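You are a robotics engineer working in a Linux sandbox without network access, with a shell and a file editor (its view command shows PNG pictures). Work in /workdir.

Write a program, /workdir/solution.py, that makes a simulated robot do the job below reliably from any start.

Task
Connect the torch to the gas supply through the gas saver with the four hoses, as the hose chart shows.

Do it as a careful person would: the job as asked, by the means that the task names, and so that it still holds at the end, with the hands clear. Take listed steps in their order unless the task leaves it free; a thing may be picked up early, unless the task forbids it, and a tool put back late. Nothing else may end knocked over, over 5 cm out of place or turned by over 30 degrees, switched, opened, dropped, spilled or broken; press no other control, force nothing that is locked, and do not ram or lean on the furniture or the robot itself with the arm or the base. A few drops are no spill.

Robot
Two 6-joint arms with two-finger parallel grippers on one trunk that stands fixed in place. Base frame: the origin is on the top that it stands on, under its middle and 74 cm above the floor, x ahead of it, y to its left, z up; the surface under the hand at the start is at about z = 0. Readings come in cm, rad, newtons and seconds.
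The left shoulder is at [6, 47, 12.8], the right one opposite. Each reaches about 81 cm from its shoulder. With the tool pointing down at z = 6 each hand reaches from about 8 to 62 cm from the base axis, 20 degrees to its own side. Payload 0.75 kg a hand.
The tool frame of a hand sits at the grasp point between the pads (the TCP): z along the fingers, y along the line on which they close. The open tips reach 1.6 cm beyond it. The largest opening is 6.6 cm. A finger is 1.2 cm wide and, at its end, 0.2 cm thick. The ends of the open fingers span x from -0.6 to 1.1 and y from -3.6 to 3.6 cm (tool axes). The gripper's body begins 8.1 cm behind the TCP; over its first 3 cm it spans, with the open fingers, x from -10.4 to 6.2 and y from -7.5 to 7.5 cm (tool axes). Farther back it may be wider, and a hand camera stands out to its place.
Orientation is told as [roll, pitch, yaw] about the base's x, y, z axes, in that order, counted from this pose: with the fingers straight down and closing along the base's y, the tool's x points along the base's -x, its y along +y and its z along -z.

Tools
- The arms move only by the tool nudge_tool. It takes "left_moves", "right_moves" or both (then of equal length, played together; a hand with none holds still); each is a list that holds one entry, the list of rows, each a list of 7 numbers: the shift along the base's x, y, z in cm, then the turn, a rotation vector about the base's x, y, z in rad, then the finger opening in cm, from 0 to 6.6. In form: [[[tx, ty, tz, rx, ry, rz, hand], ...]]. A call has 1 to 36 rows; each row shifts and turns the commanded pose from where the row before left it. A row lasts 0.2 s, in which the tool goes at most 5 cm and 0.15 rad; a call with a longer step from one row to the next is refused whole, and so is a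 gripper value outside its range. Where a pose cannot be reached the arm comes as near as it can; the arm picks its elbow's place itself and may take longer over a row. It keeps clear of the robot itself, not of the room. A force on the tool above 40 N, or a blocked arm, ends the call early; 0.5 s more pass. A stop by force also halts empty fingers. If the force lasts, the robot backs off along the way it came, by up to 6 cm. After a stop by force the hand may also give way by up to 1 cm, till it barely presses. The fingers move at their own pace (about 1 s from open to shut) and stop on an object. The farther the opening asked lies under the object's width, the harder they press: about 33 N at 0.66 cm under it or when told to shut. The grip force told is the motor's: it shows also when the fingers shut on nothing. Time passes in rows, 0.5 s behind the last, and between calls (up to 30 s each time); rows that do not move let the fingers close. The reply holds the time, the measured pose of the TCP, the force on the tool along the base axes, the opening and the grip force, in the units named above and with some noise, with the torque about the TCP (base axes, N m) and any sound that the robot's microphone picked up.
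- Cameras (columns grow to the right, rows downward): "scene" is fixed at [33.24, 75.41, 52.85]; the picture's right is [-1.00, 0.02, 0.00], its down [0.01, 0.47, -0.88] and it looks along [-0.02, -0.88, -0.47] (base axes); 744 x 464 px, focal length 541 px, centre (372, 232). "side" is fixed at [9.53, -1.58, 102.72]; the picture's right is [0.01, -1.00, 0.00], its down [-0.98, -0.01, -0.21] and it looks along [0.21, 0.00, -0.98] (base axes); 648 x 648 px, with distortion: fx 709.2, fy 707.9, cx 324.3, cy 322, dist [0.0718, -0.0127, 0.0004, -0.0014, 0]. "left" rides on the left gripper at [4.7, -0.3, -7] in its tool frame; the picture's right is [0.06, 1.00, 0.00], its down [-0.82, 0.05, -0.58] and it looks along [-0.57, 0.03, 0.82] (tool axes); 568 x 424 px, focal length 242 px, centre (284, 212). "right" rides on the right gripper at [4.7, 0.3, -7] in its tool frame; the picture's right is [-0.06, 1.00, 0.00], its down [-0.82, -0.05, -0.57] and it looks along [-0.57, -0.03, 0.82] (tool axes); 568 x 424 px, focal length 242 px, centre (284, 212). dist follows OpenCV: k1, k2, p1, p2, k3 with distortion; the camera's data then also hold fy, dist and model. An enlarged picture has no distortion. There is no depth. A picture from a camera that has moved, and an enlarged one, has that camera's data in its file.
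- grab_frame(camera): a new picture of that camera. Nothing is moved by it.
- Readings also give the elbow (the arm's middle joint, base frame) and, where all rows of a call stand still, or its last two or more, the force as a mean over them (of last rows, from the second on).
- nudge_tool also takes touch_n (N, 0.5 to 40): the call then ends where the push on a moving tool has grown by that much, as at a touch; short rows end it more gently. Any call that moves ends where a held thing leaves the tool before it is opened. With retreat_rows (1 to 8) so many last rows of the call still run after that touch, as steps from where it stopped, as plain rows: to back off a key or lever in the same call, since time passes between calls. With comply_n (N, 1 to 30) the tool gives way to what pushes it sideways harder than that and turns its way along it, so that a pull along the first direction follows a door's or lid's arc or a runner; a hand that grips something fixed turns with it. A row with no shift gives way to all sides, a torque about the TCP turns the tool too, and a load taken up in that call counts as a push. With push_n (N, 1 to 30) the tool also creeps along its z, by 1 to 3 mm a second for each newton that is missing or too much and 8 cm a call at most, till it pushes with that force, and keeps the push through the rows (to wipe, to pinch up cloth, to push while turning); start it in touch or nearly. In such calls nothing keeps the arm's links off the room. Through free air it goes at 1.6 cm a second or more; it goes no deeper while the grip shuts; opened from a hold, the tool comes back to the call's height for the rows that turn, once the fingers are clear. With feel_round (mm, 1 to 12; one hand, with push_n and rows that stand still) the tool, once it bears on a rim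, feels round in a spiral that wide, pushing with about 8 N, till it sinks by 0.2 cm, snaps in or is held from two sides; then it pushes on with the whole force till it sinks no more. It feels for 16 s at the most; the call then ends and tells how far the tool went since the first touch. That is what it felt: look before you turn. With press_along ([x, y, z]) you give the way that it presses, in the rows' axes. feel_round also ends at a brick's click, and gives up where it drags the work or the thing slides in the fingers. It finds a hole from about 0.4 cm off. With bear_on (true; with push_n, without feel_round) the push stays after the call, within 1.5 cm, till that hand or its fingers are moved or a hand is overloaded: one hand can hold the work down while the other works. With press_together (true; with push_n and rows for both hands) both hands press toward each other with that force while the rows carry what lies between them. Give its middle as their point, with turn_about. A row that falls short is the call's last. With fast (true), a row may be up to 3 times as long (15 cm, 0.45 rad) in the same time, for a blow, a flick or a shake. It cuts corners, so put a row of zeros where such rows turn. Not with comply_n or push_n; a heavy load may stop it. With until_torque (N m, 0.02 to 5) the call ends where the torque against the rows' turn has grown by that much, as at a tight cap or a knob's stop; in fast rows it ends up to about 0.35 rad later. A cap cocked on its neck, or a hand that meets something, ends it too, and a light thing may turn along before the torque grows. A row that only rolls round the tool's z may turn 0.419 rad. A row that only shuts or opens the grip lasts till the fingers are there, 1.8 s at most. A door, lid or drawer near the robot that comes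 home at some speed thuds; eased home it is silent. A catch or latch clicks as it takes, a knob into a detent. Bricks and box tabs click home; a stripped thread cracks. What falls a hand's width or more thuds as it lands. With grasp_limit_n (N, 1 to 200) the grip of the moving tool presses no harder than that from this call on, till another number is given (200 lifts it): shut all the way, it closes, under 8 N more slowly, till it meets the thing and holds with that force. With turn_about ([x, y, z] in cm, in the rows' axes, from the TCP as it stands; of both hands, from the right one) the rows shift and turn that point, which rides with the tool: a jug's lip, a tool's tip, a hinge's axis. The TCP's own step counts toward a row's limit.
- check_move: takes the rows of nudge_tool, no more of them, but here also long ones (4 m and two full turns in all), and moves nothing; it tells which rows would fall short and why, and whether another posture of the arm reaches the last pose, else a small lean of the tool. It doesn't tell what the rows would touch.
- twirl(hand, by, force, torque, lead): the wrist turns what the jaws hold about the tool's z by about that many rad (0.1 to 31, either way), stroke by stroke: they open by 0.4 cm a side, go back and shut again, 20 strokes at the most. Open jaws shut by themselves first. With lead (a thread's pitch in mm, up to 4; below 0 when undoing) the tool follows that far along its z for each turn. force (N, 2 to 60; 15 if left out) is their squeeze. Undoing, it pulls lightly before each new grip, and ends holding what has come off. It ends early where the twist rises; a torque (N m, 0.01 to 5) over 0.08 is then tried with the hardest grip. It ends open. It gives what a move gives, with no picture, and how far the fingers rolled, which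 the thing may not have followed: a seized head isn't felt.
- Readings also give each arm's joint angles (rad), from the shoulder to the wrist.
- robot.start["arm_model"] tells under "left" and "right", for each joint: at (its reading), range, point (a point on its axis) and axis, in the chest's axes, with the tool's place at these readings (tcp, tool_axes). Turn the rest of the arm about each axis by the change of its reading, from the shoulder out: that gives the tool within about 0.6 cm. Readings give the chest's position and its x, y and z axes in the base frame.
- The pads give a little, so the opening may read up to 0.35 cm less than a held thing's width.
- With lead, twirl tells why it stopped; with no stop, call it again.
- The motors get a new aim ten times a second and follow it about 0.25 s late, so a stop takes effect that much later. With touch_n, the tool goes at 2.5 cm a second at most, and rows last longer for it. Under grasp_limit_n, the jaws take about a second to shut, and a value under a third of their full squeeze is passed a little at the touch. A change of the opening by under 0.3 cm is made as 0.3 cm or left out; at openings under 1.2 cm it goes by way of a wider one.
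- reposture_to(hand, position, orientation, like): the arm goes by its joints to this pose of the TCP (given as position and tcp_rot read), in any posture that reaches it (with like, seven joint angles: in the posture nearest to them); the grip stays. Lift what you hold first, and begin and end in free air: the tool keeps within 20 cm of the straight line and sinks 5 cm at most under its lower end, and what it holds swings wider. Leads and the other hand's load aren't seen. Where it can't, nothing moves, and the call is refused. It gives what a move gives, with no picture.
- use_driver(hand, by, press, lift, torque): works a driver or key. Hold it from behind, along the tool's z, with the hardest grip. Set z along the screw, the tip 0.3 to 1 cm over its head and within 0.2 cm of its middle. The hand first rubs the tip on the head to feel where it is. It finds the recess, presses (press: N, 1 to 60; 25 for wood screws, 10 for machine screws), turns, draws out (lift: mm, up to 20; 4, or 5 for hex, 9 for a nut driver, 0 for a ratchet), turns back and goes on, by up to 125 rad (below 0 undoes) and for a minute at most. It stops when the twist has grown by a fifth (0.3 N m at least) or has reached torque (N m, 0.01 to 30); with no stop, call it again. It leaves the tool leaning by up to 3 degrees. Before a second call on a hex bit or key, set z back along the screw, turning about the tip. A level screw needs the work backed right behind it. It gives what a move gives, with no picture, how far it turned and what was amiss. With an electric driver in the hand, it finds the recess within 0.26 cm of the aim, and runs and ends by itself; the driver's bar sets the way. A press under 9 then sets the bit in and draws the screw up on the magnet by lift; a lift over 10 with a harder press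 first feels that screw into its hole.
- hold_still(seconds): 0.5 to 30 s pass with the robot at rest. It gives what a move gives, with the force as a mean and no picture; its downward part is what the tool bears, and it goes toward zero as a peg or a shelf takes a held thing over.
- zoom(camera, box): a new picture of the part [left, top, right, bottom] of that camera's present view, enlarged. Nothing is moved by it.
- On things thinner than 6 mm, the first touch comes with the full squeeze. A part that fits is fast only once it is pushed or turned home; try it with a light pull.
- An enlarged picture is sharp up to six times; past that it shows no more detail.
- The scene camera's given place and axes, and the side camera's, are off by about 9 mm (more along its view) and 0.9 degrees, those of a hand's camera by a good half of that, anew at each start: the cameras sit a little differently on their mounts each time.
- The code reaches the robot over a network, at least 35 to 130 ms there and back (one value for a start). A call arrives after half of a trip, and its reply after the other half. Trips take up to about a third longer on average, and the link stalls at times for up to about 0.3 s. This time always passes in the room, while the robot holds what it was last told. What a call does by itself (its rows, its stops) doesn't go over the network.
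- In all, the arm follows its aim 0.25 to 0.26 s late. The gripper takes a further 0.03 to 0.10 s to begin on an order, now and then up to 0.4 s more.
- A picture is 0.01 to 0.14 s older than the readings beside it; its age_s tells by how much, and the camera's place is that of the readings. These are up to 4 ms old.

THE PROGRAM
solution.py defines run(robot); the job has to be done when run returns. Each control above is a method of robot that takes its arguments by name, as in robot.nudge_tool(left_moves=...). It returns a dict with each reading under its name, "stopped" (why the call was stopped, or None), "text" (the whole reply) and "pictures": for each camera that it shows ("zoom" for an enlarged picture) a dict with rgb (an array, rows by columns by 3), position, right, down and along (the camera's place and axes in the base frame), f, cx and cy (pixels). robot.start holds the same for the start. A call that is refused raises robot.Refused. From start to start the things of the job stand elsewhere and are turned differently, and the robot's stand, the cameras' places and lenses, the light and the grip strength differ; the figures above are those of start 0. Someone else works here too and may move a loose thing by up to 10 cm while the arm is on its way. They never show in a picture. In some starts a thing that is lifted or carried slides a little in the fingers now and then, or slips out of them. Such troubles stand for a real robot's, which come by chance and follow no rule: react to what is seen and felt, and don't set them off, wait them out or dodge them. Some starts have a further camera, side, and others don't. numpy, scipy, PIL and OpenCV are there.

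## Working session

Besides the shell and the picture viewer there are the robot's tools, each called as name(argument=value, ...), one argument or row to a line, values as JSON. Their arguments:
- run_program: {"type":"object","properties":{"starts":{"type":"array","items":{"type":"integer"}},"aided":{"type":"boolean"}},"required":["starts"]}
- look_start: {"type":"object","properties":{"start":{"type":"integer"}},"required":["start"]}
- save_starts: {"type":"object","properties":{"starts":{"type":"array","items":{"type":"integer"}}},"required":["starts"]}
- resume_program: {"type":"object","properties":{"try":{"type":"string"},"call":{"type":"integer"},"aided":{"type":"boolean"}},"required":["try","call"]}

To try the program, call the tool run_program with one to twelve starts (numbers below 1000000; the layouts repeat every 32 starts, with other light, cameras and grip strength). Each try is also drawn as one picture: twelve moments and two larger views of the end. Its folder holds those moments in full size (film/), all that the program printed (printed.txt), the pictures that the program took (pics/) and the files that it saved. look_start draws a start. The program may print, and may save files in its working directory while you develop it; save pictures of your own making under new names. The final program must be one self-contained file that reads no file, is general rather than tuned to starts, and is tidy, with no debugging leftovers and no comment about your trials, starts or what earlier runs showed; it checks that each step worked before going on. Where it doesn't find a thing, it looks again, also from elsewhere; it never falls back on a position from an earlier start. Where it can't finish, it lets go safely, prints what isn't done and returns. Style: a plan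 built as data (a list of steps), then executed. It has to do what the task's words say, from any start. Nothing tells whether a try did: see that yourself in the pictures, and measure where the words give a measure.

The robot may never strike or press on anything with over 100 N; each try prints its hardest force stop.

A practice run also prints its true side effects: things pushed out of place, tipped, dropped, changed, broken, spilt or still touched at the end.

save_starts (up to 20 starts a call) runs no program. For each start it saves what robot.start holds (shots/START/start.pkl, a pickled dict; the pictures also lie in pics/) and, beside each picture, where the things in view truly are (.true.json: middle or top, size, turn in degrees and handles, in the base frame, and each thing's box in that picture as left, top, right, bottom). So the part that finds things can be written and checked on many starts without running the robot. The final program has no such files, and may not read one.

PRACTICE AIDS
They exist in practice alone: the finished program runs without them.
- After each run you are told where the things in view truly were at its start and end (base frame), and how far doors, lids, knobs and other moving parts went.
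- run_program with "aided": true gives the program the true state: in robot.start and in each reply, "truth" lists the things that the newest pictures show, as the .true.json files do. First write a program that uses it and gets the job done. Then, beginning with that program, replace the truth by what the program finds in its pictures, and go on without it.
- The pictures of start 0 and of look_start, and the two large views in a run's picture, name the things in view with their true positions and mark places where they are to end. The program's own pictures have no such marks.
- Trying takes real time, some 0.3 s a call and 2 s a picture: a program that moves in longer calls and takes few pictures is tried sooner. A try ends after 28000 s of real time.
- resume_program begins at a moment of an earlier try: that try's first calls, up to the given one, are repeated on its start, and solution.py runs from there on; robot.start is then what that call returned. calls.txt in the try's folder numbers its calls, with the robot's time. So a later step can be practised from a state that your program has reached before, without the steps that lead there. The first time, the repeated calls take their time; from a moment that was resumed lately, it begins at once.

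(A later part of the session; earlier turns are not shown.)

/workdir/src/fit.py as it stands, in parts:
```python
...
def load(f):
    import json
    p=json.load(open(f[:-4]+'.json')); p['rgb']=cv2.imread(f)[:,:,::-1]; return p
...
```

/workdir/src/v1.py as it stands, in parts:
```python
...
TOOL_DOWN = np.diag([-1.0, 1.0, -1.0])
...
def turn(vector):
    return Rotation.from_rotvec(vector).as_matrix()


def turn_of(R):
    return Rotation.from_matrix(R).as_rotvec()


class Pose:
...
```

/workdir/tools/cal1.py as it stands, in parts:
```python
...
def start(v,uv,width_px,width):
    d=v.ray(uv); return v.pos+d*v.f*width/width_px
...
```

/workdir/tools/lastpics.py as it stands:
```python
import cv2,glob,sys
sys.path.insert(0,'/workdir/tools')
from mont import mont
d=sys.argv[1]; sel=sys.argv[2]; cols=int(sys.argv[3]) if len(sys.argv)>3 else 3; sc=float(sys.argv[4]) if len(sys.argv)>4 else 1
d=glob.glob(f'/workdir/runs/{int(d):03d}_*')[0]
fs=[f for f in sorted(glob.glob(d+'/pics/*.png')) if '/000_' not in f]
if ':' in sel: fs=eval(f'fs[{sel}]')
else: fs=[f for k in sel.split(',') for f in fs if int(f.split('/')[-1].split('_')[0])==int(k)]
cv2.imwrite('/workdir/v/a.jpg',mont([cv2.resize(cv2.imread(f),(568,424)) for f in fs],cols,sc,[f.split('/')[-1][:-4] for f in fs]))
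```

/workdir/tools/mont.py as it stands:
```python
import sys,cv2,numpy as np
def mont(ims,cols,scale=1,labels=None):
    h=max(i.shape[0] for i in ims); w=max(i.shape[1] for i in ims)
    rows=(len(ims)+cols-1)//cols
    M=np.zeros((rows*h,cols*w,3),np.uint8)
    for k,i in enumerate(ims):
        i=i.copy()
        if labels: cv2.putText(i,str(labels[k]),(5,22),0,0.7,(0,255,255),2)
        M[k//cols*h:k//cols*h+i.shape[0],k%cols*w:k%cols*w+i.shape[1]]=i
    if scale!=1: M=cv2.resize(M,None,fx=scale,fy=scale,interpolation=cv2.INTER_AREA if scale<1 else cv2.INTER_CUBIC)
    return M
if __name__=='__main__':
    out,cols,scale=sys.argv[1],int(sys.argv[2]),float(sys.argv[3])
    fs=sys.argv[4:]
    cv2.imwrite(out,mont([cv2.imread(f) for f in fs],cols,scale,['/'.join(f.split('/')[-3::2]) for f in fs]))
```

View /workdir/v/a.jpg

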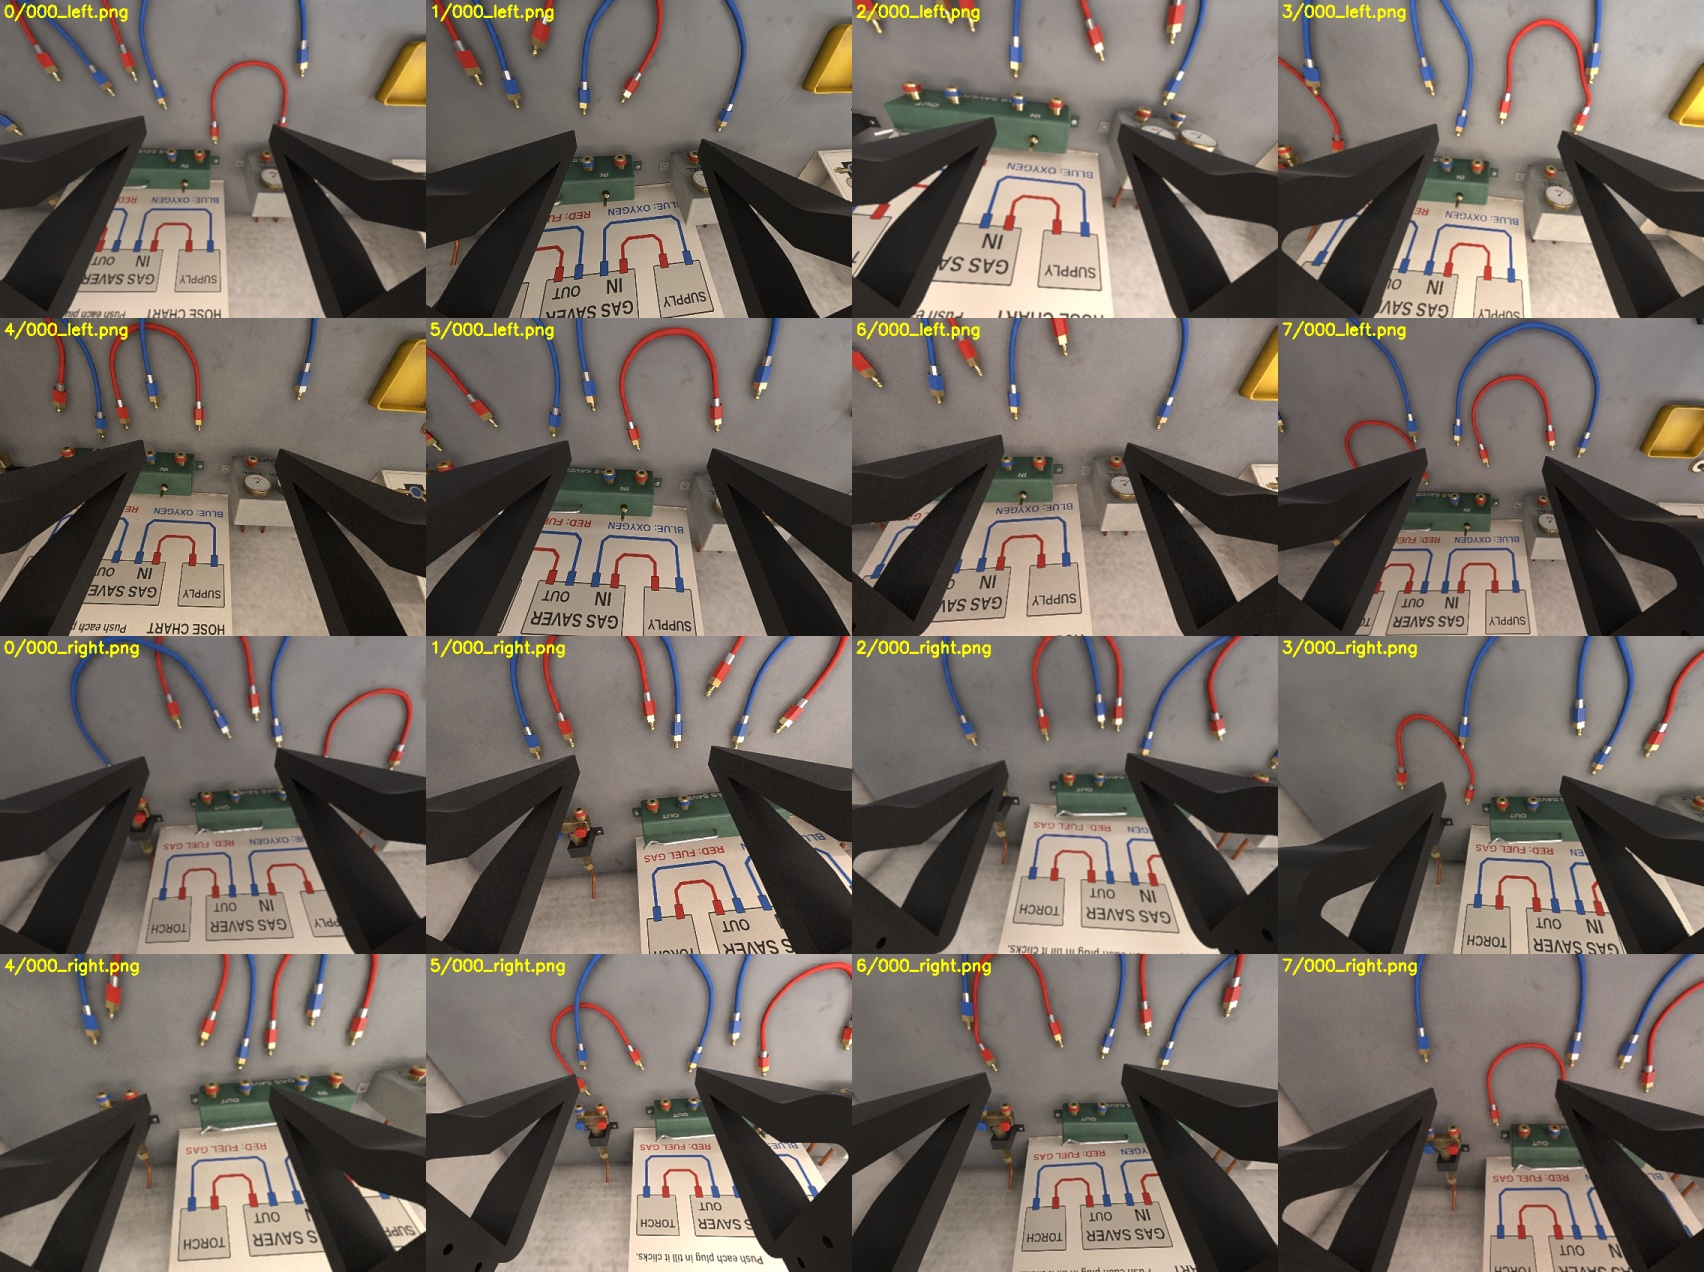

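```bash
cd /workdir; sed -n '/^def run/,$p' solution.py; cut -c1-160 runs/012_start0/calls.txt | head -60; cut -c1-300 runs/012_start0/printed.txt | head -60
```

```text
def run(robot):
    h=Hand(robot,'left'); h.grip=0
    tr(h,'')
    for err,fr in (((0.08,0),2),((0,0.1),2),((-0.1,-0.08),3),((0.15,0.15),3),((0,-0.1),2)):
        for k in range(2):
            S=ST['S']; G=want(ST['held'],S,0.3,err); d=G.p-h.pose.p; w=turn_of(G.R@h.pose.R.T)
            rows(h,[[*(-S.axis*0.8),0,0,0]]*3+[[*(d/2),*(w/2)]]*2+[[*(S.axis*0.6),0,0,0]]*4+[[0]*6]); tr(h,'at')
        rows(h,[[0]*6]*3,push_n=8,feel_round=fr,press_along=S.axis.tolist()); tr(h,'felt')
        rows(h,[[*(-S.axis*0.5),0,0,0]]*5+[[0]*6]); rows(h,[[*(S.axis*0.5),0,0,0]]*2+[[0]*6]); tr(h,'out')
1 2.8 s nudge_tool
2 6.0 s nudge_tool
3 6.2 s zoom
4 8.2 s nudge_tool
5 8.3 s zoom
6 9.6 s nudge_tool
7 9.7 s zoom
8 10.8 s nudge_tool
9 13.2 s nudge_tool
10 15.3 s nudge_tool
11 15.5 s zoom
12 16.8 s nudge_tool
13 18.0 s nudge_tool
14 18.1 s zoom
15 19.1 s nudge_tool
16 20.5 s nudge_tool
17 20.6 s zoom
18 20.8 s grab_frame
19 20.9 s zoom
20 23.6 s nudge_tool
21 23.7 s zoom
22 26.4 s nudge_tool
23 26.5 s zoom
24 31.2 s nudge_tool
25 31.4 s zoom
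26 33.2 s nudge_tool
27 34.5 s nudge_tool
28 34.6 s zoom
29 37.4 s nudge_tool
30 37.5 s zoom
31 40.2 s nudge_tool
32 40.3 s zoom
33 54.9 s nudge_tool
34 55.0 s zoom
35 56.9 s nudge_tool
36 58.1 s nudge_tool
37 58.3 s zoom
38 61.0 s nudge_tool
39 61.1 s zoom
40 63.8 s nudge_tool
41 63.9 s zoom
42 81.4 s nudge_tool
43 81.5 s zoom
44 83.4 s nudge_tool
45 84.7 s nudge_tool
46 84.8 s zoom
 [-2.6  2.5  0.1] [-0.66  0.02 -0.04] [-0.  -0.4 -0.3] 0.8 0.9 20.6
at [-3.4  2.5  0.2] [-0.32  0.18  0.03] [-0.1 -0.1 -0.2] 0.8 0.8 23.6
at [-2.4  3.2 -1.2] [-0.26  0.04 -0.01] [-0.2  0.1  0. ] 0.8 0.9 26.4
['the left tool went since the first touch: [0.62, 0.02, -0.03]', 'stopped in row 3 (left hand): it sank and bears again, or is held from two sides; the commanded pose is now the measured one'] stopped in row 3 (left hand): it sank and bears again, or is held from two sides; the commanded pose is no
felt [ 0.  -0.2  0.2] [ 0.79 -0.    0.  ] [-1.8 -1.8 -0.1] 0.9 0.8 31.2
out [-2.1  1.   0.4] [-0.96 -0.02  0.02] [-1.7 -2.  -0.2] 0.8 0.9 34.5
at [-3.7  1.8 -1.5] [-0.29 -0.07  0.12] [-0.5 -0.1 -0.2] 0.9 0.8 37.4
at [-3.2  3.2 -0.4] [-0.34 -0.03  0.23] [0.3 0.1 0.2] 0.9 0.9 40.2
['the left tool went since the first touch: [1.02, 0.06, 0.0]', 'heard: snap', 'stopped in row 3 (left hand): it sank and bears again, or is held from two sides; the commanded pose is now the measured one'] stopped in row 3 (left hand): it sank and bears again, or is held from two sides; the command
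felt [ 0.3 -0.1 -0.5] [ 1.27 -0.01  0.02] [-0.4  0.3 -0.8] 1.0 0.8 54.9
['heard: pop'] None
out [-3.6  2.4 -1.7] [-0.45 -0.11  0.02] [-0.3  0.1 -1.2] 0.9 0.8 58.1
at [-3.5  2.9  0.1] [-0.31 -0.08  0.08] [-0.2  0.  -0.3] 0.9 0.8 61.0
at [-3.5  3.  -0.4] [-0.26 -0.18 -0.14] [-0.2  0.1 -0.1] 0.9 0.8 63.8
['the left tool went since the first touch: [0.23, 0.21, 0.12]'] None
felt [-12.    0.8  -4.8] [-0.15 -0.05 -0.66] [-8.6  7.8 -0.2] 0.9 0.5 81.4
out [-2.2  2.2 -0.9] [-0.39  0.84  0.21] [-16.9   9.6   2.3] 0.7 0.5 84.7
Traceback (most recent call last):
  File "solution.py", line 367, in run
    rows(h,[[*(-S.axis*0.8),0,0,0]]*3+[[*(d/2),*(w/2)]]*2+[[*(S.axis*0.6),0,0,0]]*4+[[0]*6]); tr(h,'at')
    ~~~~^^^^^^^^^^^^^^^^^^^^^^^^^^^^^^^^^^^^^^^^^^^^^^^^^^^^^^^^^^^^^^^^^^^^^^^^^^^^^^^^^^^^
  File "solution.py", line 358, in rows
    r=h.robot.nudge_tool(**{h.name+'_moves':[[[*map(float,x),h.grip] for x in rs]]},**kw); h.read(r)
Refused: row 4 steps farther than a row can; nothing moved
```

```bash
cd /workdir; python tools/lastpics.py 12 -6: 3 1; cut -c1-250 runs/006_start0/printed.txt | head -70
```

```text
fingers left [ 0.18 -0.26  0.07] 0.9642857142857143
plug [38.42 26.64  0.54] [-0.4  1.7  8.4] 1.0
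  move [38.49 26.91  4.12] lag [0.01 0.31 0.45] F [ 0.3 -0.6  1.8] o 3.61 None []
plug [38.73 26.9   0.57] [-0.1  1.6  8.8] 0.96
  move [38.8  26.86  1.5 ] lag [0.08 0.18 0.53] F [ 0.8 -0.5  2.2] o 3.61 None []
plug [38.79 26.92  0.59] [-0.2  1.5  8.9] 0.94 in tool [0.36073357 0.16493355 1.27198191]
  move [38.78 27.01  1.14] lag [-0.05  0.09  0.55] F [-0.6 -1.   3. ] o 3.61 None []
  move [38.78 27.01  1.14] lag [-0.03  0.38  0.54] F [-3.6  3.1  9. ] o 1.86 None []
held [0.09 0.01 0.98] [37.41 27.45  4.42] [0.1 1.8 0.8] 0.82 [{'name': 'red hose plug', 'centre': [38.2, 27.2, 4.7], 'size': [2.0, 1.7, 5.6], 'yaw': -84.0, 'tilt': 89, 'foot_top_z': [3.8, 5.6]}]
tip in socket [-2.46  0.65 -0.14] axis [0.2 1.3] 0.75 0.94 S [43.41 24.24  4.03] [-0.1  2.   3.2] held [0.13 0.01 0.96]
  move [39.78 23.78  5.23] lag [-0.54  0.37 -0.04] F [-3.4  2.9 -1. ] o 1.86 None []
tip in socket [-0.69  0.02 -0.05] axis [-0.3  0.8] 0.85 0.91 S [43.34 24.09  4.14] [-0.1  2.2  3.1] held [0.08 0.02 0.89]
  move [40.08 23.8   5.22] lag [-0.57  0.42 -0.  ] F [-3.1  3.3 -0.3] o 1.86 None []
     tip [-0.42  0.08 -0.01]
  move [40.38 23.81  5.21] lag [-0.49  0.39  0.08] F [-2.5  3.3 -0.2] o 1.86 None []
     tip [-0.05  0.03  0.08]
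  move [40.68 23.83  5.2 ] lag [-0.68  0.32  0.06] F [-2.7  1.2 -0.8] o 1.86 None []
     tip [ 0.06 -0.04  0.05]
  move [40.98 23.85  5.19] lag [-0.79  0.29  0.04] F [-4.6  3.   1.2] o 1.86 None []
     tip [ 0.25 -0.05  0.02]
  move [41.28 23.86  5.18] lag [-1.04  0.26  0.04] F [-8.5  4.7  4. ] o 1.86 None []
     tip [ 0.3  -0.06  0.  ]
  move [41.58 23.88  5.17] lag [-1.2   0.22 -0.04] F [-11.6   5.9   3.9] o 1.86 None []
     tip [ 0.43 -0.09 -0.11]
  move [41.88 23.89  5.16] lag [-1.12  0.22 -0.05] F [-11.5   4.8   3.2] o 1.86 None []
     tip [ 0.81 -0.12 -0.12]
  move [42.18 23.91  5.14] lag [-1.41  0.18 -0.06] F [-15.3   7.    5.5] o 1.86 None []
     tip [ 0.82 -0.13 -0.16]
  move [42.48 23.93  5.13] lag [-1.69  0.13 -0.08] F [-18.4   8.5   7.6] o 1.86 None []
     tip [ 0.83 -0.14 -0.21]
  move [42.78 23.94  5.12] lag [-1.97  0.1  -0.09] F [-23.9   9.6   9.8] o 1.86 None []
     tip [ 0.84 -0.15 -0.26]
  move [43.08 23.96  5.11] lag [-2.25  0.06 -0.11] F [-26.8  11.3  12.3] o 1.86 None []
     tip [ 0.86 -0.17 -0.3 ]
  move [43.38 23.98  5.1 ] lag [-2.23  0.05 -0.36] F [-23.2  10.9   6.1] o 1.67 None []
     tip [ 1.18 -0.19 -0.57]
  move [43.68 23.99  5.09] lag [-2.49  0.06 -0.41] F [-28.   11.8   9.3] o 1.63 None []
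     tip [ 1.22 -0.17 -0.64]
  move [43.98 24.01  5.08] lag [-2.54  0.04 -0.51] F [-27.4  11.7   8.9] o 1.63 None []
     tip [ 1.47 -0.18 -0.75]
  move [44.27 24.03  5.07] lag [-2.6   0.04 -0.59] F [-28.9  11.5   9. ] o 1.63 None []
     tip [ 1.7  -0.16 -0.84]
  move [44.57 24.04  5.05] lag [-2.77 -0.01 -0.61] F [-29.9  12.3   8.1] o 1.6 None []
     tip [ 1.82 -0.22 -0.89]
tip in socket [ 1.13 -0.03 -0.52] axis [-0.3 -1.8] 0.31 0.44 S [43.72 23.89  4.  ] [-0.1  2.8  4.2] held [ 0.33 -0.05  0.57]
  move [43.98 24.    5.08] lag [-2.15  0.04 -0.65] F [-22.7   7.5   9.1] o 1.6 None []
     tip [ 1.16 -0.02 -0.53]
  move [43.38 23.95  5.11] lag [-1.55  0.11 -0.69] F [-10.2   0.9   3.3] o 1.6 None []
     tip [ 1.17  0.   -0.5 ]
  move [42.78 23.91  5.14] lag [-0.96  0.18 -0.71] F [-1.7 -2.3 -1.6] o 1.6 None []
     tip [ 1.17  0.03 -0.45]
  move [41.82 24.09  4.43] lag [-0.33  0.51 -0.3 ] F [ 3.  -2.7 -2.1] o 3.38 None []
tip in socket [ 1.15  0.51 -0.99] axis [ 1.  -0.8] 0.02 0.49 S [43.44 23.93  4.19] [-0.1  3.2  3. ] held [ 0.35 -0.07  0.58]
```

View /workdir/v/a.jpg

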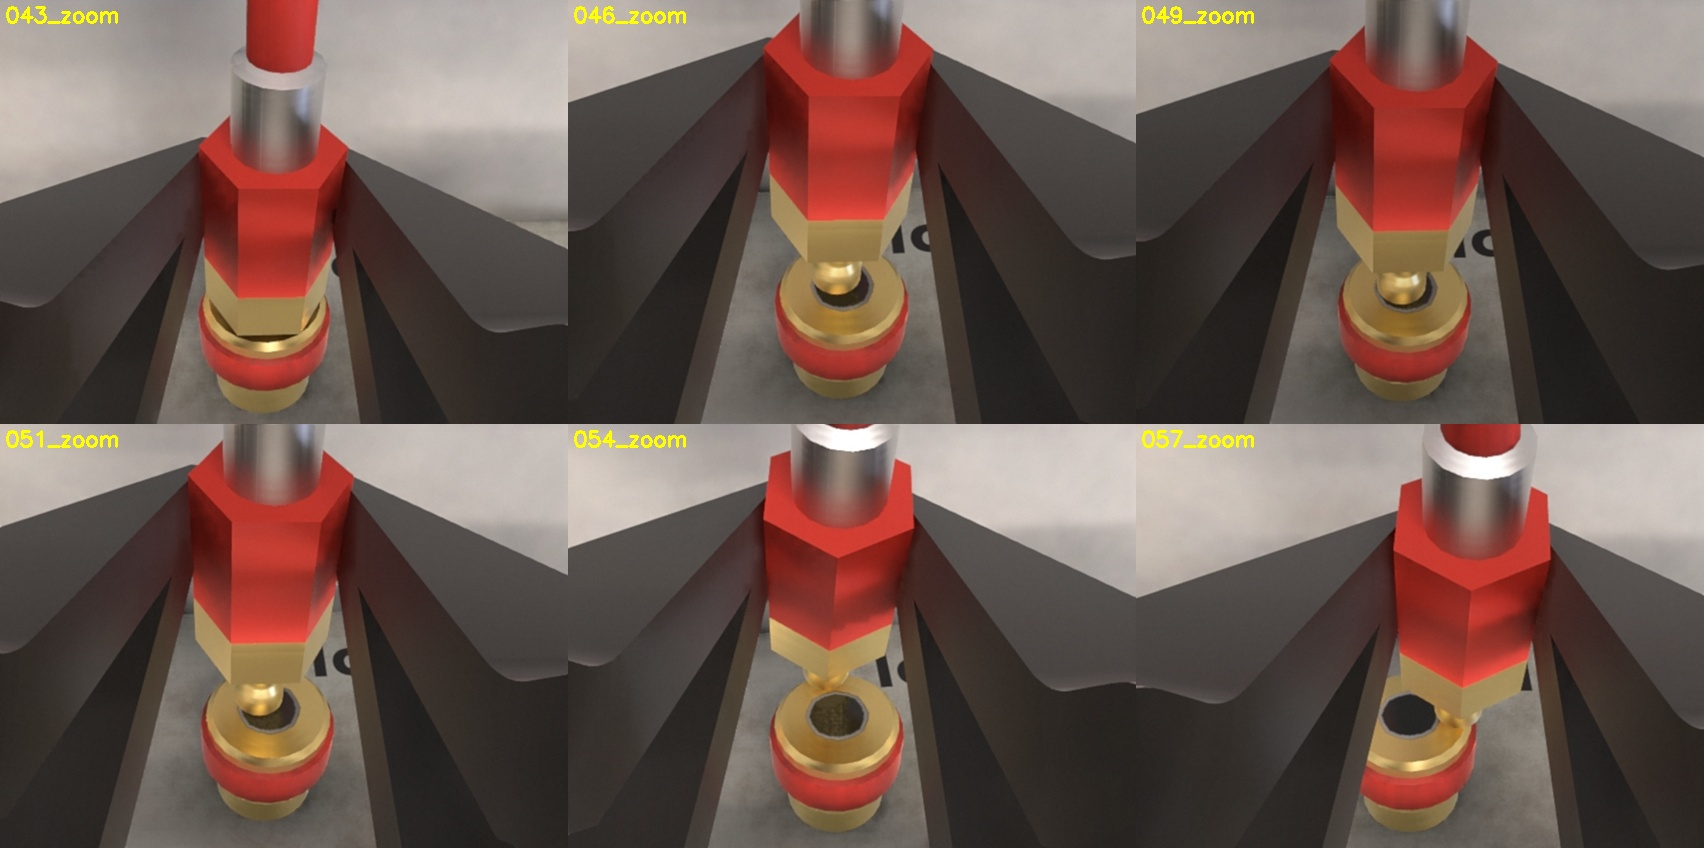

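```bash
cd /workdir; sed -n '325,362p' solution.py; cat tools/jfit.py
```

```text
def insert(h,held,S,col,err=(0,0)):
    h.move(want(held,S,3).shifted([0,0,1]))
    h.move(want(held,S,2),step=1)
    held,S=measure(h,held,S,col,1.0)
    for k in range(5):
        G=want(held,S,0.8,err); lag=Pose(h.aim.p-h.pose.p,h.aim.R@h.pose.R.T)
        A=Pose(G.p+lag.p,lag.R@G.R)
        h.move(A.shifted(-2*S.axis),step=1,rest=0); h.move(A,step=0.7,say=True)
        held,S=measure(h,held,S,col,0.4)
        if np.linalg.norm(S.local((h.pose@held).out(TIP_END*X))[1:]-err)<0.06: break
    for k in range(16):
        r=h.move(h.aim.shifted(0.3*S.axis),step=0.15,rest=2,say=True)
        print('     tip',np.round(S.local((h.pose@held).out(TIP_END*X)),2))
        if 'click' in r['text'] or r['stopped']: break
    held,S=measure(h,held,S,col,0)
    for k in range(3):
        r=h.move(h.aim.shifted(-0.6*S.axis),step=0.3,rest=2,say=True)
        print('     tip',np.round(S.local((h.pose@held).out(TIP_END*X)),2))
    h.move(h.pose,3.4,rest=5,say=True)
    held,S=measure(h,held,S,col,0)
    h.move(h.aim.shifted([-2,0,8]))
REL=[Pose([-4.0,0,0],np.eye(3))]
ST={}
def tr(h,tag):
    v=h.look(np.array([41.5,24,4.2]),8.5)
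    S=Pose([43.4,24,4.15],turn([0,.03,.055]))
    m=lambda e:socket_edges(e,'red')[24+48:]
    S,g=fit(v,slide(v,S,m,0.5,0.2),m,[8,5,3,3],[0,0,0,100,100,100])
    P=h.pose@ST['held'] if 'held' in ST else S@REL[0]; m=lambda e:plug_edges(e,'red')
    P,g2=fit(v,slide(v,P,m,0.6,0.6),m,[12,8,5,3,3],[0,0,0,1,3,3])
    ST['held']=h.pose.inverse()@P; ST['S']=S
    rel=REL[0]=S.inverse()@P; print(tag,np.round(h.reply.get('left_contact_force'),1),rel.out(TIP_END*X).round(2),np.degrees(turn_of(rel.R)).round(1),round(g,1),round(g2,1),h.reply['time_s'])
def rows(h,rs,**kw):
    r=h.robot.nudge_tool(**{h.name+'_moves':[[[*map(float,x),h.grip] for x in rs]]},**kw); h.read(r)
    extra=[l for l in r['text'].split('\n') if not l.startswith(('left','right','chest','time'))]
    if extra or r['stopped']: print(extra,r['stopped'])
def run(robot):
    h=Hand(robot,'left'); h.grip=0
import pickle,sys
exec(open('/workdir/src/v1.py').read()+open('/workdir/src/kin.py').read())
np.set_printoptions(linewidth=200,suppress=True)
st=pickle.load(open(f'/workdir/shots/{sys.argv[2]}/start.pkl','rb'))
chest=Pose(st['chest position'],np.array(st['chest axes']).T)
K={h:Kinematics(st['arm_model'][h],chest) for h in ('left','right')}
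L=pickle.load(open(sys.argv[1]+'/log.pkl','rb'))
for n,p,R,r in L:
    k=K[n]; q=np.array(r[n+'_joint angles'])[k.used]; P,J=k.forward(q)
    c=k.inverse(Pose(p,R),q)
    F=np.array(r.get(n+'_mean force',r[n+'_contact_force']))
    tau=-(J[:3].T@F/100+J[3:].T@np.array(r[n+'_moment']))
    print(n[0],'fkerr',(P.p-r[n+'_position']).round(2),'q',q.round(3),'c-q',((c-q)*1000).round(0),'tau',tau.round(2))
A=[];T=[]
for n,p,R,r in L[11:27]:
    k=K[n]; q=np.array(r[n+'_joint angles'])[k.used]; P,J=k.forward(q)
    P=Pose(r[n+'_position'],Rotation.from_euler('xyz',r[n+'_tcp_rot']).as_matrix()@TOOL_DOWN)
    A.append(k.inverse(Pose(p,R),q)-k.inverse(P,q))
    F=np.array(r.get(n+'_mean force',r[n+'_contact_force']))
    T.append(-(J[:3].T@F/100+J[3:].T@np.array(r[n+'_moment'])))
A=np.array(A);T=np.array(T)
for i in range(6):
    c=np.polyfit(A[:,i],T[:,i],1); print('K',i,c.round(2),np.std(np.polyval(c,A[:,i])-T[:,i]).round(2),np.ptp(A[:,i]).round(3))
```

```bash
cd /workdir; python - <<'E'
import pickle
st=pickle.load(open('shots/0/start.pkl','rb'))
for h in ('left','right'): print(st['arm_model'][h])
print(st.keys())
E
cat > src/exp2.py <<'E'
import pickle
def tool(heading,tilt,roll=0.0):
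    return turn(Z*heading)@turn(X*roll)@turn(-Y*tilt)@TOOL_DOWN
def run(robot):
    names=('left','right'); r=robot.start
    aim={n:Pose(r[n+'_position'],Rotation.from_euler('xyz',r[n+'_tcp_rot']).as_matrix()@TOOL_DOWN) for n in names}
    D=[]
    def go(goals):
        n=max(int(max(1,np.ceil(np.linalg.norm(g.p-aim[k].p)/3),np.ceil(np.linalg.norm(turn_of(g.R@aim[k].R.T))/0.1))) for k,g in goals.items())
        kw={k+'_moves':[[[*map(float,(g.p-aim[k].p)/n),*map(float,turn_of(g.R@aim[k].R.T)/n),6.6]]*n+[[0]*6+[6.6]]] for k,g in goals.items()}
        aim.update(goals); r=robot.nudge_tool(**kw)
        extra=[l for l in r['text'].split('\n') if not l.startswith(('left','right','chest','time'))]
        if extra: print(extra)
        return r
    for tilt in (0,0.3,0.6):
        R=tool(0,tilt)
        r=go({n:Pose(np.array([13,14*s,52])+20*R[:,2],R) for n,s in zip(names,(1,-1))})
        for n in names:
            g=robot.grab_frame(camera=n)
            D.append(dict(hand=n,tilt=tilt,read={k:v for k,v in r.items() if k!='pictures'},pic=g['pictures'][n],truth=g.get('truth')))
    R=tool(0,0.9)
    r=go({n:Pose(np.array([24,14*s,22]),R) for n,s in zip(names,(1,-1))})
    for n in names:
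        g=robot.grab_frame(camera=n)
        D.append(dict(hand=n,tilt=0.9,read={k:v for k,v in r.items() if k!='pictures'},pic=g['pictures'][n],truth=g.get('truth')))
    pickle.dump((robot.start,D),open('log.pkl','wb'))
E
cat src/v1.py src/kin.py src/exp2.py > solution.py
```

```text
{'at': [1.04702, 0.22061, 0.0, 1.05854, -0.00017, 1.8771, 1.04301], 'range': [[-3.05433, 3.05433], [-1.81514, 1.22173], [0.0, 0.0], [0.03491, 3.10669], [-3.05433, 3.05433], [-1.8326, 2.19911], [-3.05433, 3.05433]], 'point': [[6.0, 47.0, -4.8], [6.0, 47.0, 0.0], [6.0, 47.0, 0.0], [12.19, 36.28, 27.97], [21.77, 19.7, 33.72], [26.56, 11.4, 36.6], [26.48, 11.54, 26.13]], 'axis': [[0.0, 0.0, -1.0], [0.866, 0.5001, 0.0], [0.0, 0.0, 0.0], [0.866, 0.5001, 0.0], [-0.479, 0.8294, -0.2875], [0.8659, 0.5001, 0.0002], [0.0072, -0.0128, 0.9999]], 'slides': [False, False, False, False, False, False, False], 'tcp': [26.42, 11.66, 16.63], 'tool_axes': [[-1.0, 0.0032, 0.0064], [0.0033, 0.9999, 0.0128], [-0.0064, 0.0128, -0.9999]]}
{'at': [1.05069, 0.25482, 0.0, 1.00967, -0.00122, 1.89124, 1.04528], 'range': [[-3.05433, 3.05433], [-1.81514, 1.22173], [0.0, 0.0], [0.03491, 3.10669], [-3.05433, 3.05433], [-1.8326, 2.19911], [-3.05433, 3.05433]], 'point': [[6.0, -47.0, -4.8], [6.0, -47.0, 0.0], [6.0, -47.0, 0.0], [12.62, -35.44, 27.53], [22.1, -18.89, 33.56], [26.84, -10.61, 36.58], [26.77, -10.75, 26.11]], 'axis': [[0.0, 0.0, 1.0], [-0.8678, 0.4969, 0.0], [0.0, 0.0, 0.0], [-0.8678, 0.4969, 0.0], [0.4738, 0.8274, 0.3016], [-0.8676, 0.4972, -0.0011], [-0.0061, -0.0128, -0.9999]], 'slides': [False, False, False, False, False, False, False], 'tcp': [26.72, -10.87, 16.61], 'tool_axes': [[-1.0, -0.0043, 0.0053], [-0.0044, 0.9999, -0.0128], [-0.0053, -0.0128, -0.9999]]}
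dict_keys(['stopped', 'text', 'time_s', 'left_position', 'left_tcp_rot', 'left_contact_force', 'left_moment', 'left_opening', 'left_grasp_force', 'left_joint angles', 'left_elbow', 'right_position', 'right_tcp_rot', 'right_contact_force', 'right_moment', 'right_opening', 'right_grasp_force', 'right_joint angles', 'right_elbow', 'chest position', 'chest axes', 'pictures', 'arm_model'])
```

run_program(
  starts=[0,3],
  aided=true,
)

```text
start 0: the program ran to its end; ended at 5 s after 12 calls; force stops 0; side effects: none; picture: runs/013_start0/film.png
truly, at the start (base frame, cm): blue hose middle [17.5, 11.0, 0.5]; blue hose plug middle [26.2, 27.0, 0.9], turned -75.0 degrees; blue hose plug middle [33.0, 1.4, 0.9], turned -75.0 degrees; red hose middle [31.1, 18.5, 0.5]; red hose plug middle [39.6, 26.6, 0.9], turned -85.0 degrees; red hose plug middle [41.0, 12.2, 0.9], turned -85.0 degrees; blue hose middle [23.9, -25.8, 0.7]; blue hose plug middle [30.7, -8.9, 0.9], turned -63.0 degrees; blue hose plug middle [40.0, -32.1, 0.9], turned -64.0 degrees; red hose middle [18.7, -11.9, 0.5]; red hose plug middle [27.6, -3.3, 0.9], turned -79.0 degrees; red hose plug middle [28.1, -17.6, 0.9], turned -78.0 degrees; hose chart middle [61.2, -5.8, 14.8], turned -89.0 degrees
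truly, at the end (base frame, cm): blue hose middle [17.5, 11.0, 0.5]; blue hose plug middle [26.2, 27.0, 0.9], turned -75.0 degrees; blue hose plug middle [33.0, 1.4, 0.9], turned -75.0 degrees; red hose middle [31.1, 18.5, 0.5]; red hose plug middle [39.6, 26.6, 0.9], turned -85.0 degrees; red hose plug middle [41.0, 12.2, 0.9], turned -85.0 degrees; blue hose middle [23.9, -25.8, 0.7]; blue hose plug middle [30.7, -8.9, 0.9], turned -63.0 degrees; blue hose plug middle [40.0, -32.1, 0.9], turned -64.0 degrees; red hose middle [18.7, -11.9, 0.5]; red hose plug middle [27.6, -3.3, 0.9], turned -79.0 degrees; red hose plug middle [28.1, -17.6, 0.9], turned -78.0 degrees

start 3: the program ran to its end; ended at 5 s after 12 calls; force stops 0; side effects: none; picture: runs/013_start3/film.png
truly, at the start (base frame, cm): blue hose middle [20.3, 10.5, 0.7]; blue hose plug middle [30.4, 26.2, 0.9], turned -76.0 degrees; blue hose plug middle [34.8, -0.2, 0.9], turned -78.0 degrees; red hose middle [30.3, 19.4, 0.5]; red hose plug middle [39.9, 27.5, 0.9], turned -94.0 degrees; red hose plug middle [39.0, 13.1, 0.9], turned -94.0 degrees; blue hose middle [27.3, -4.4, 0.5]; blue hose plug middle [42.4, 5.2, 0.9], turned -103.0 degrees; blue hose plug middle [36.6, -19.7, 0.9], turned -103.0 degrees; red hose middle [38.6, -25.6, 0.5]; red hose plug middle [49.9, -20.3, 0.9], turned -108.0 degrees; red hose plug middle [45.5, -34.1, 0.9], turned -108.0 degrees; hose chart middle [65.8, -0.3, 14.8], turned -93.0 degrees
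truly, at the end (base frame, cm): blue hose middle [20.3, 10.5, 0.7]; blue hose plug middle [30.4, 26.2, 0.9], turned -76.0 degrees; blue hose plug middle [34.8, -0.2, 0.9], turned -78.0 degrees; red hose middle [30.3, 19.4, 0.5]; red hose plug middle [39.9, 27.5, 0.9], turned -94.0 degrees; red hose plug middle [39.0, 13.1, 0.9], turned -94.0 degrees; blue hose middle [27.3, -4.4, 0.5]; blue hose plug middle [42.4, 5.2, 0.9], turned -103.0 degrees; blue hose plug middle [36.6, -19.7, 0.9], turned -103.0 degrees; red hose middle [38.6, -25.6, 0.5]; red hose plug middle [49.9, -20.3, 0.9], turned -108.0 degrees; red hose plug middle [45.5, -34.1, 0.9], turned -108.0 degrees
```

```bash
cd /workdir; python tools/mont.py v/a.jpg 4 0.85 $(ls runs/013_start0/pics/*.png runs/013_start3/pics/*.png | grep -v /000_)
```

```text
(no output)
```

View /workdir/v/a.jpg

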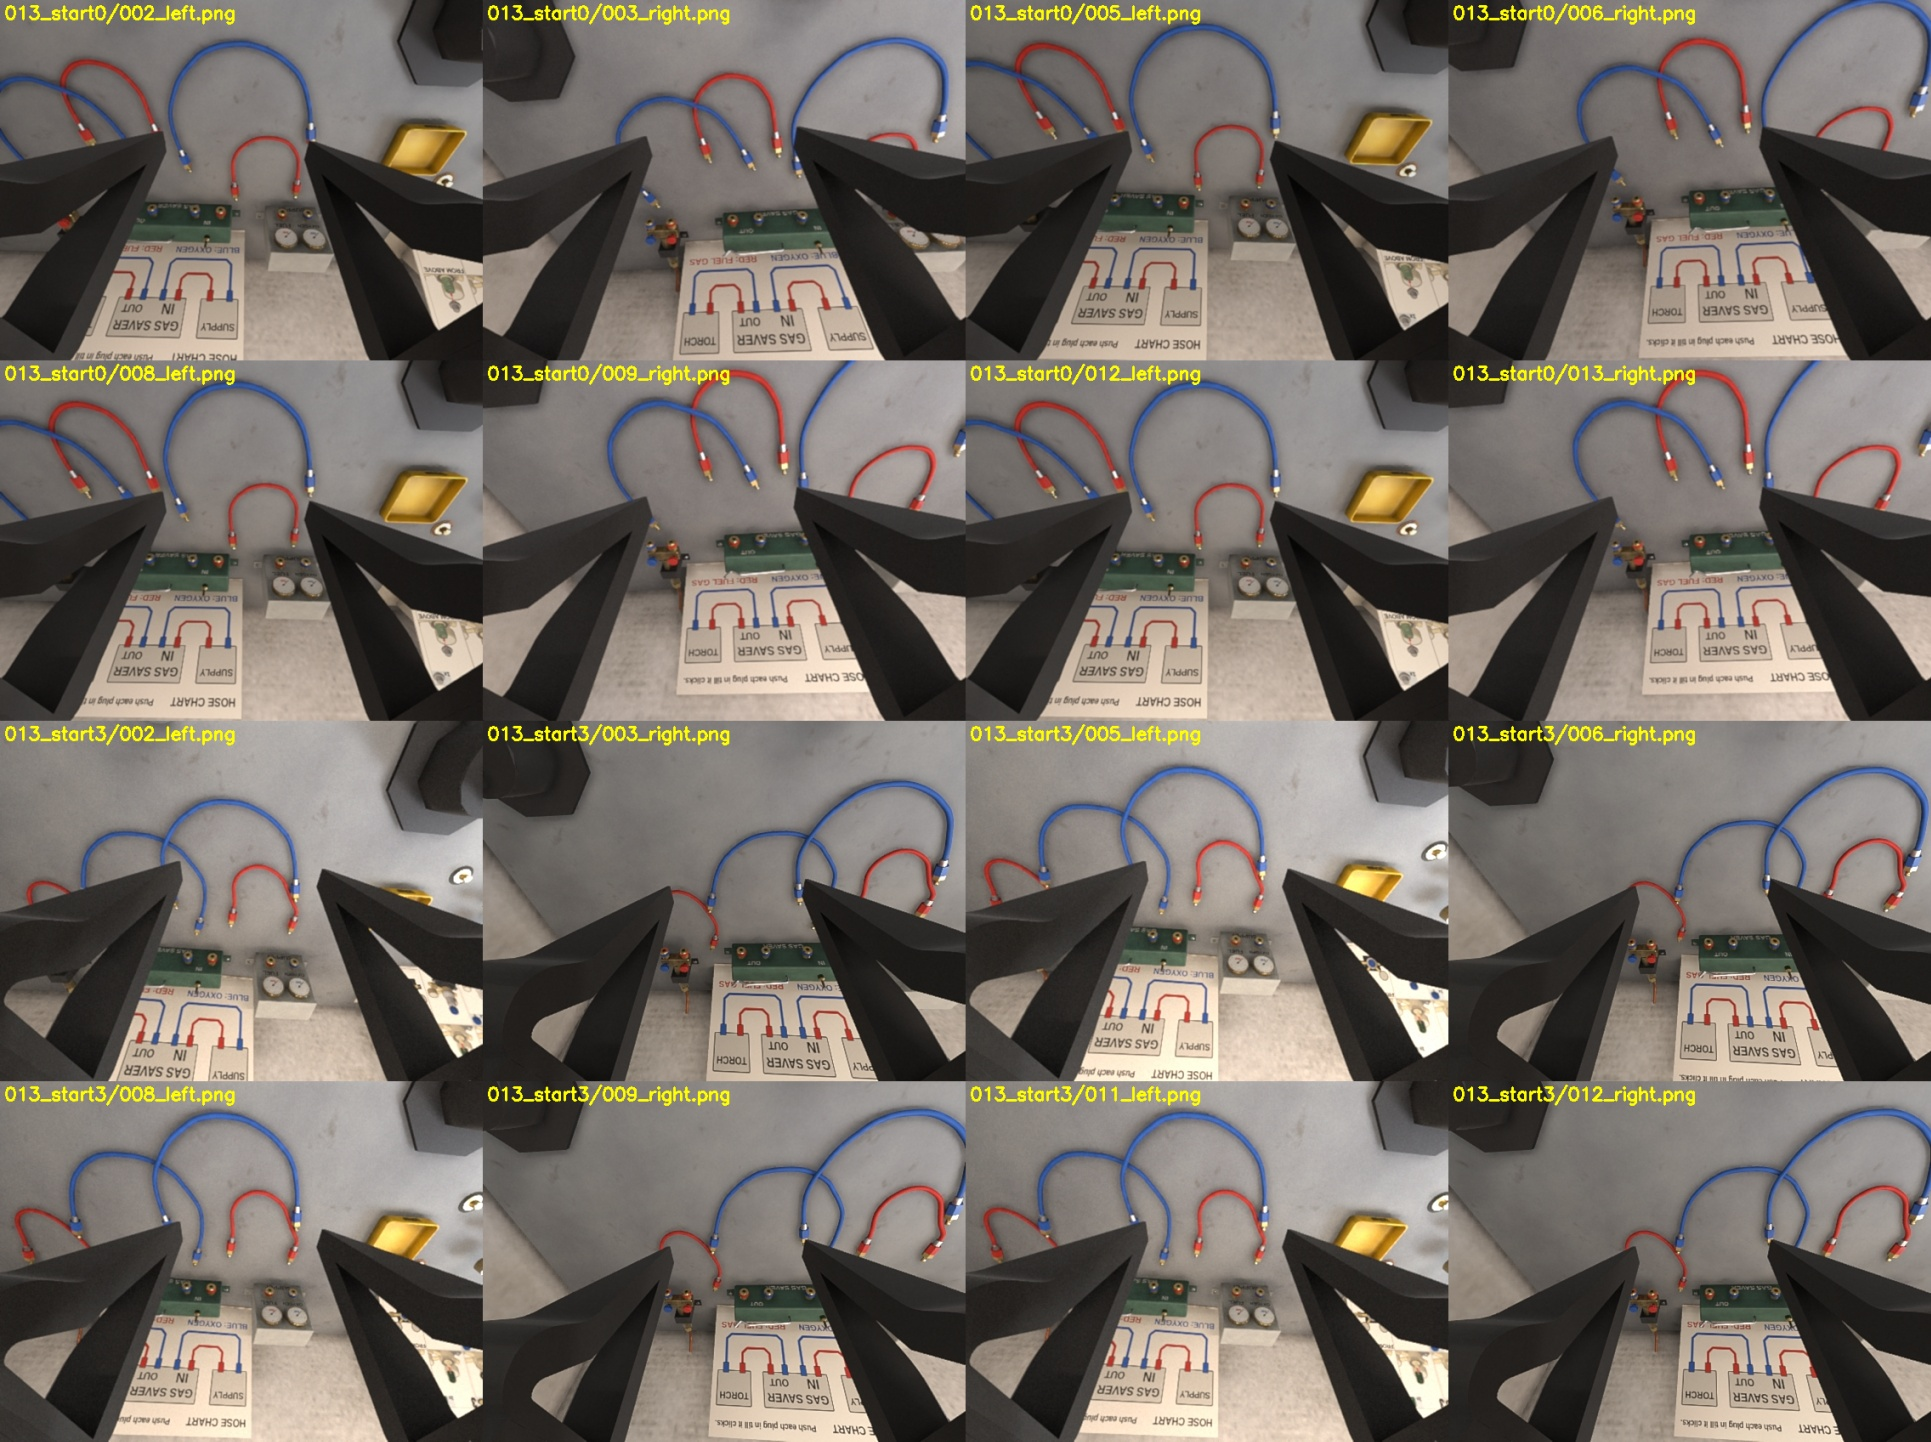

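```bash
cd /workdir; cat runs/013_start0/calls.txt runs/013_start0/printed.txt; python - <<'E'
import pickle
st,D=pickle.load(open('runs/013_start0/log.pkl','rb'))
for d in D: n=d['hand']; print(n,d['tilt'],d['read'][n+'_position'],d['read'][n+'_tcp_rot'],d['read'][n+'_joint angles'],d['read']['stopped'])
print(D[2]['read']['text'])
E
```

```text
1 1.6 s nudge_tool
2 1.7 s grab_frame
3 1.9 s grab_frame
4 2.7 s nudge_tool
5 2.8 s grab_frame
6 3.1 s grab_frame
7 4.0 s nudge_tool
8 4.1 s grab_frame
9 4.3 s grab_frame
10 5.1 s nudge_tool
11 5.3 s grab_frame
12 5.4 s grab_frame
left 0 [14.08, 13.64, 31.65] [0.007, 0.0, 0.0] [1.333, -0.005, 0.0, 1.279, -0.002, 1.874, 1.333] None
right 0 [14.03, -13.22, 31.83] [-0.007, -0.002, 0.003] [1.339, 0.01, 0.0, 1.253, -0.003, 1.885, 1.335] None
left 0.3 [14.83, 13.84, 31.68] [0.016, -0.044, 0.007] [1.337, -0.007, 0.0, 1.281, -0.047, 1.874, 1.33] None
right 0.3 [15.84, -13.46, 31.99] [-0.016, -0.092, 0.004] [1.339, 0.007, 0.0, 1.255, -0.096, 1.873, 1.306] None
left 0.6 [14.88, 13.87, 31.7] [0.018, -0.05, 0.003] [1.34, -0.007, 0.0, 1.281, -0.056, 1.874, 1.326] None
right 0.6 [17.13, -13.65, 32.42] [-0.017, -0.157, 0.002] [1.339, 0.005, 0.0, 1.248, -0.164, 1.866, 1.288] None
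left 0.9 [14.89, 13.87, 31.72] [0.018, -0.05, 0.003] [1.34, -0.007, 0.0, 1.279, -0.056, 1.874, 1.326] None
right 0.9 [17.18, -13.66, 32.46] [-0.017, -0.161, 0.0] [1.339, 0.005, 0.0, 1.248, -0.168, 1.866, 1.288] None
time_s: 2.7
left_position: [14.83, 13.84, 31.68]
left_tcp_rot: [0.016, -0.044, 0.007]
left_contact_force: [0.8, -0.8, 0.2]
left_moment: [0.04, 0.07, 0.0]
left_opening: 6.61
left_grasp_force: 0.0
left_joint angles: [1.337, -0.007, 0.0, 1.281, -0.047, 1.874, 1.33]
left_elbow: [7.3, 41.39, 42.79]
left hand out of reach, approached as far as the arm can: row 1 (row 1: the arm would meet the robot's body; short by 1.0 cm and 0.052 rad)
right_position: [15.84, -13.46, 31.99]
right_tcp_rot: [-0.016, -0.092, 0.004]
right_contact_force: [0.5, 3.8, 2.1]
right_moment: [-0.12, 0.07, 0.0]
right_opening: 6.61
right_grasp_force: 0.0
right_joint angles: [1.339, 0.007, 0.0, 1.255, -0.096, 1.873, 1.306]
right_elbow: [7.41, -40.99, 42.81]
left joints allow a turn about the tool's z of: [4.363, -1.745]
right joints allow a turn about the tool's z of: [1.745, -4.363]
chest position: [-0.0, 0.0, 12.81]
chest axes: [[1.0, 0.0, 0.0], [0.0, 1.0, 0.0], [0.0, 0.0, 1.0]]
```

```bash
cd /workdir; cat > src/exp3.py <<'E'
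def tool(heading,tilt,roll=0.0):
    return turn(Z*heading)@turn(X*roll)@turn(-Y*tilt)@TOOL_DOWN
def run(robot):
    r=robot.start; n='left'
    aim=Pose(r[n+'_position'],Rotation.from_euler('xyz',r[n+'_tcp_rot']).as_matrix()@TOOL_DOWN)
    first=True
    for w in ((13,14,52),(16,14,52),(19,14,52),(13,20,52),(13,26,52),(16,20,46),(13,14,44),(13,14,36),(19,10,44),(13,6,36),(19,0,36),(22,0,25),(16,0,22),(13,8,22)):
        out=[]
        for tilt in (0,0.3,0.6,0.9):
            R=tool(0,tilt); g=Pose(np.array(w)+20*R[:,2],R)
            c=robot.check_move(left_moves=[[[*map(float,g.p-aim.p),*map(float,turn_of(g.R@aim.R.T)),6.6]]])
            if first: print(c); first=False
            out.append(c['text'].replace('\n','|')[:130])
        print(w); print('\n'.join('    '+o for o in out))
E
cat src/v1.py src/kin.py src/exp3.py > solution.py
```

```text
(no output)
```

run_program(
  starts=[0],
  aided=true,
)

```text
start 0: the program ran to its end; ended at 8 s after 56 calls; force stops 0; side effects: none; picture: runs/014_start0/film.png
truly, at the start (base frame, cm): blue hose middle [17.5, 11.0, 0.5]; blue hose plug middle [26.2, 27.0, 0.9], turned -75.0 degrees; blue hose plug middle [33.0, 1.4, 0.9], turned -75.0 degrees; red hose middle [31.1, 18.5, 0.5]; red hose plug middle [39.6, 26.6, 0.9], turned -85.0 degrees; red hose plug middle [41.0, 12.2, 0.9], turned -85.0 degrees; blue hose middle [23.9, -25.8, 0.7]; blue hose plug middle [30.7, -8.9, 0.9], turned -63.0 degrees; blue hose plug middle [40.0, -32.1, 0.9], turned -64.0 degrees; red hose middle [18.7, -11.9, 0.5]; red hose plug middle [27.6, -3.3, 0.9], turned -79.0 degrees; red hose plug middle [28.1, -17.6, 0.9], turned -78.0 degrees; hose chart middle [61.2, -5.8, 14.8], turned -89.0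 degrees
truly, at the end (base frame, cm): blue hose middle [17.5, 11.0, 0.5]; blue hose plug middle [26.2, 27.0, 0.9], turned -75.0 degrees; blue hose plug middle [33.0, 1.4, 0.9], turned -75.0 degrees; red hose middle [31.1, 18.5, 0.5]; red hose plug middle [39.6, 26.6, 0.9], turned -85.0 degrees; red hose plug middle [41.0, 12.2, 0.9], turned -85.0 degrees; blue hose middle [23.9, -25.8, 0.7]; blue hose plug middle [30.7, -8.9, 0.9], turned -63.0 degrees; blue hose plug middle [40.0, -32.1, 0.9], turned -64.0 degrees; red hose middle [18.7, -11.9, 0.5]; red hose plug middle [27.6, -3.3, 0.9], turned -79.0 degrees; red hose plug middle [28.1, -17.6, 0.9], turned -78.0 degrees; hose chart middle [61.2, -5.8, 14.8], turned -89.0 degrees
 the arm would meet the robot's body; short by 1.3 cm and 0.0 rad; no clear posture reach
    left hand would fall short: row 1 (row 1: the arm would meet the robot's body; short by 1.1 cm and 0.017 rad; no clear posture rea
    left hand would fall short: row 1 (row 1: the arm would meet the robot's body; short by 0.8 cm and 0.052 rad; no clear posture rea
    left hand would fall short: row 1 (row 1: the arm would meet the robot's body; short by 0.6 cm and 0.087 rad; no clear posture rea
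(19, 10, 44)
    every row is in reach
    every row is in reach
    every row is in reach
    every row is in reach
(13, 6, 36)
    left hand would fall short: row 1 (row 1: the arm would meet the robot's body; short by 3.7 cm and 0.0 rad; no clear posture reach
    left hand would fall short: row 1 (row 1: the arm would meet the robot's body; short by 3.0 cm and 0.052 rad; no clear posture rea
    left hand would fall short: row 1 (row 1: the arm would meet the robot's body; short by 2.4 cm and 0.122 rad; no clear posture rea
    left hand would fall short: row 1 (row 1: the arm would meet the robot's body; short by 2.0 cm and 0.209 rad; no clear posture rea
(19, 0, 36)
    every row is in reach
    every row is in reach
    every row is in reach
    every row is in reach
(22, 0, 25)
    every row is in reach
    every row is in reach
    every row is in reach
    every row is in reach
(16, 0, 22)
    left hand would fall short: row 1 (row 1: the arm would meet the robot's body; short by 2.8 cm and 0.0 rad; no clear posture reach
    left hand would fall short: row 1 (row 1: the arm would meet the robot's body; short by 2.6 cm and 0.035 rad; no clear posture rea
    left hand would fall short: row 1 (row 1: the arm would meet the robot's body; short by 2.5 cm and 0.052 rad; no clear posture rea
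    left hand would fall short: row 1 (row 1: the arm would meet the robot's body; short by 2.6 cm and 0.105 rad; no clear posture rea
(13, 8, 22)
    left hand would fall short: row 1 (row 1: the arm would meet the robot's body; short by 4.8 cm and 0.0 rad; no clear posture reach
    left hand would fall short: row 1 (row 1: the arm would meet the robot's body; short by 4.5 cm and 0.052 rad; no clear posture rea
    left hand would fall short: row 1 (row 1: the arm would meet the robot's body; short by 4.2 cm and 0.105 rad; no clear posture rea
    left hand would fall short: row 1 (row 1: the arm would meet the robot's body; short by 4.1 cm and 0.175 rad; no clear posture rea
```

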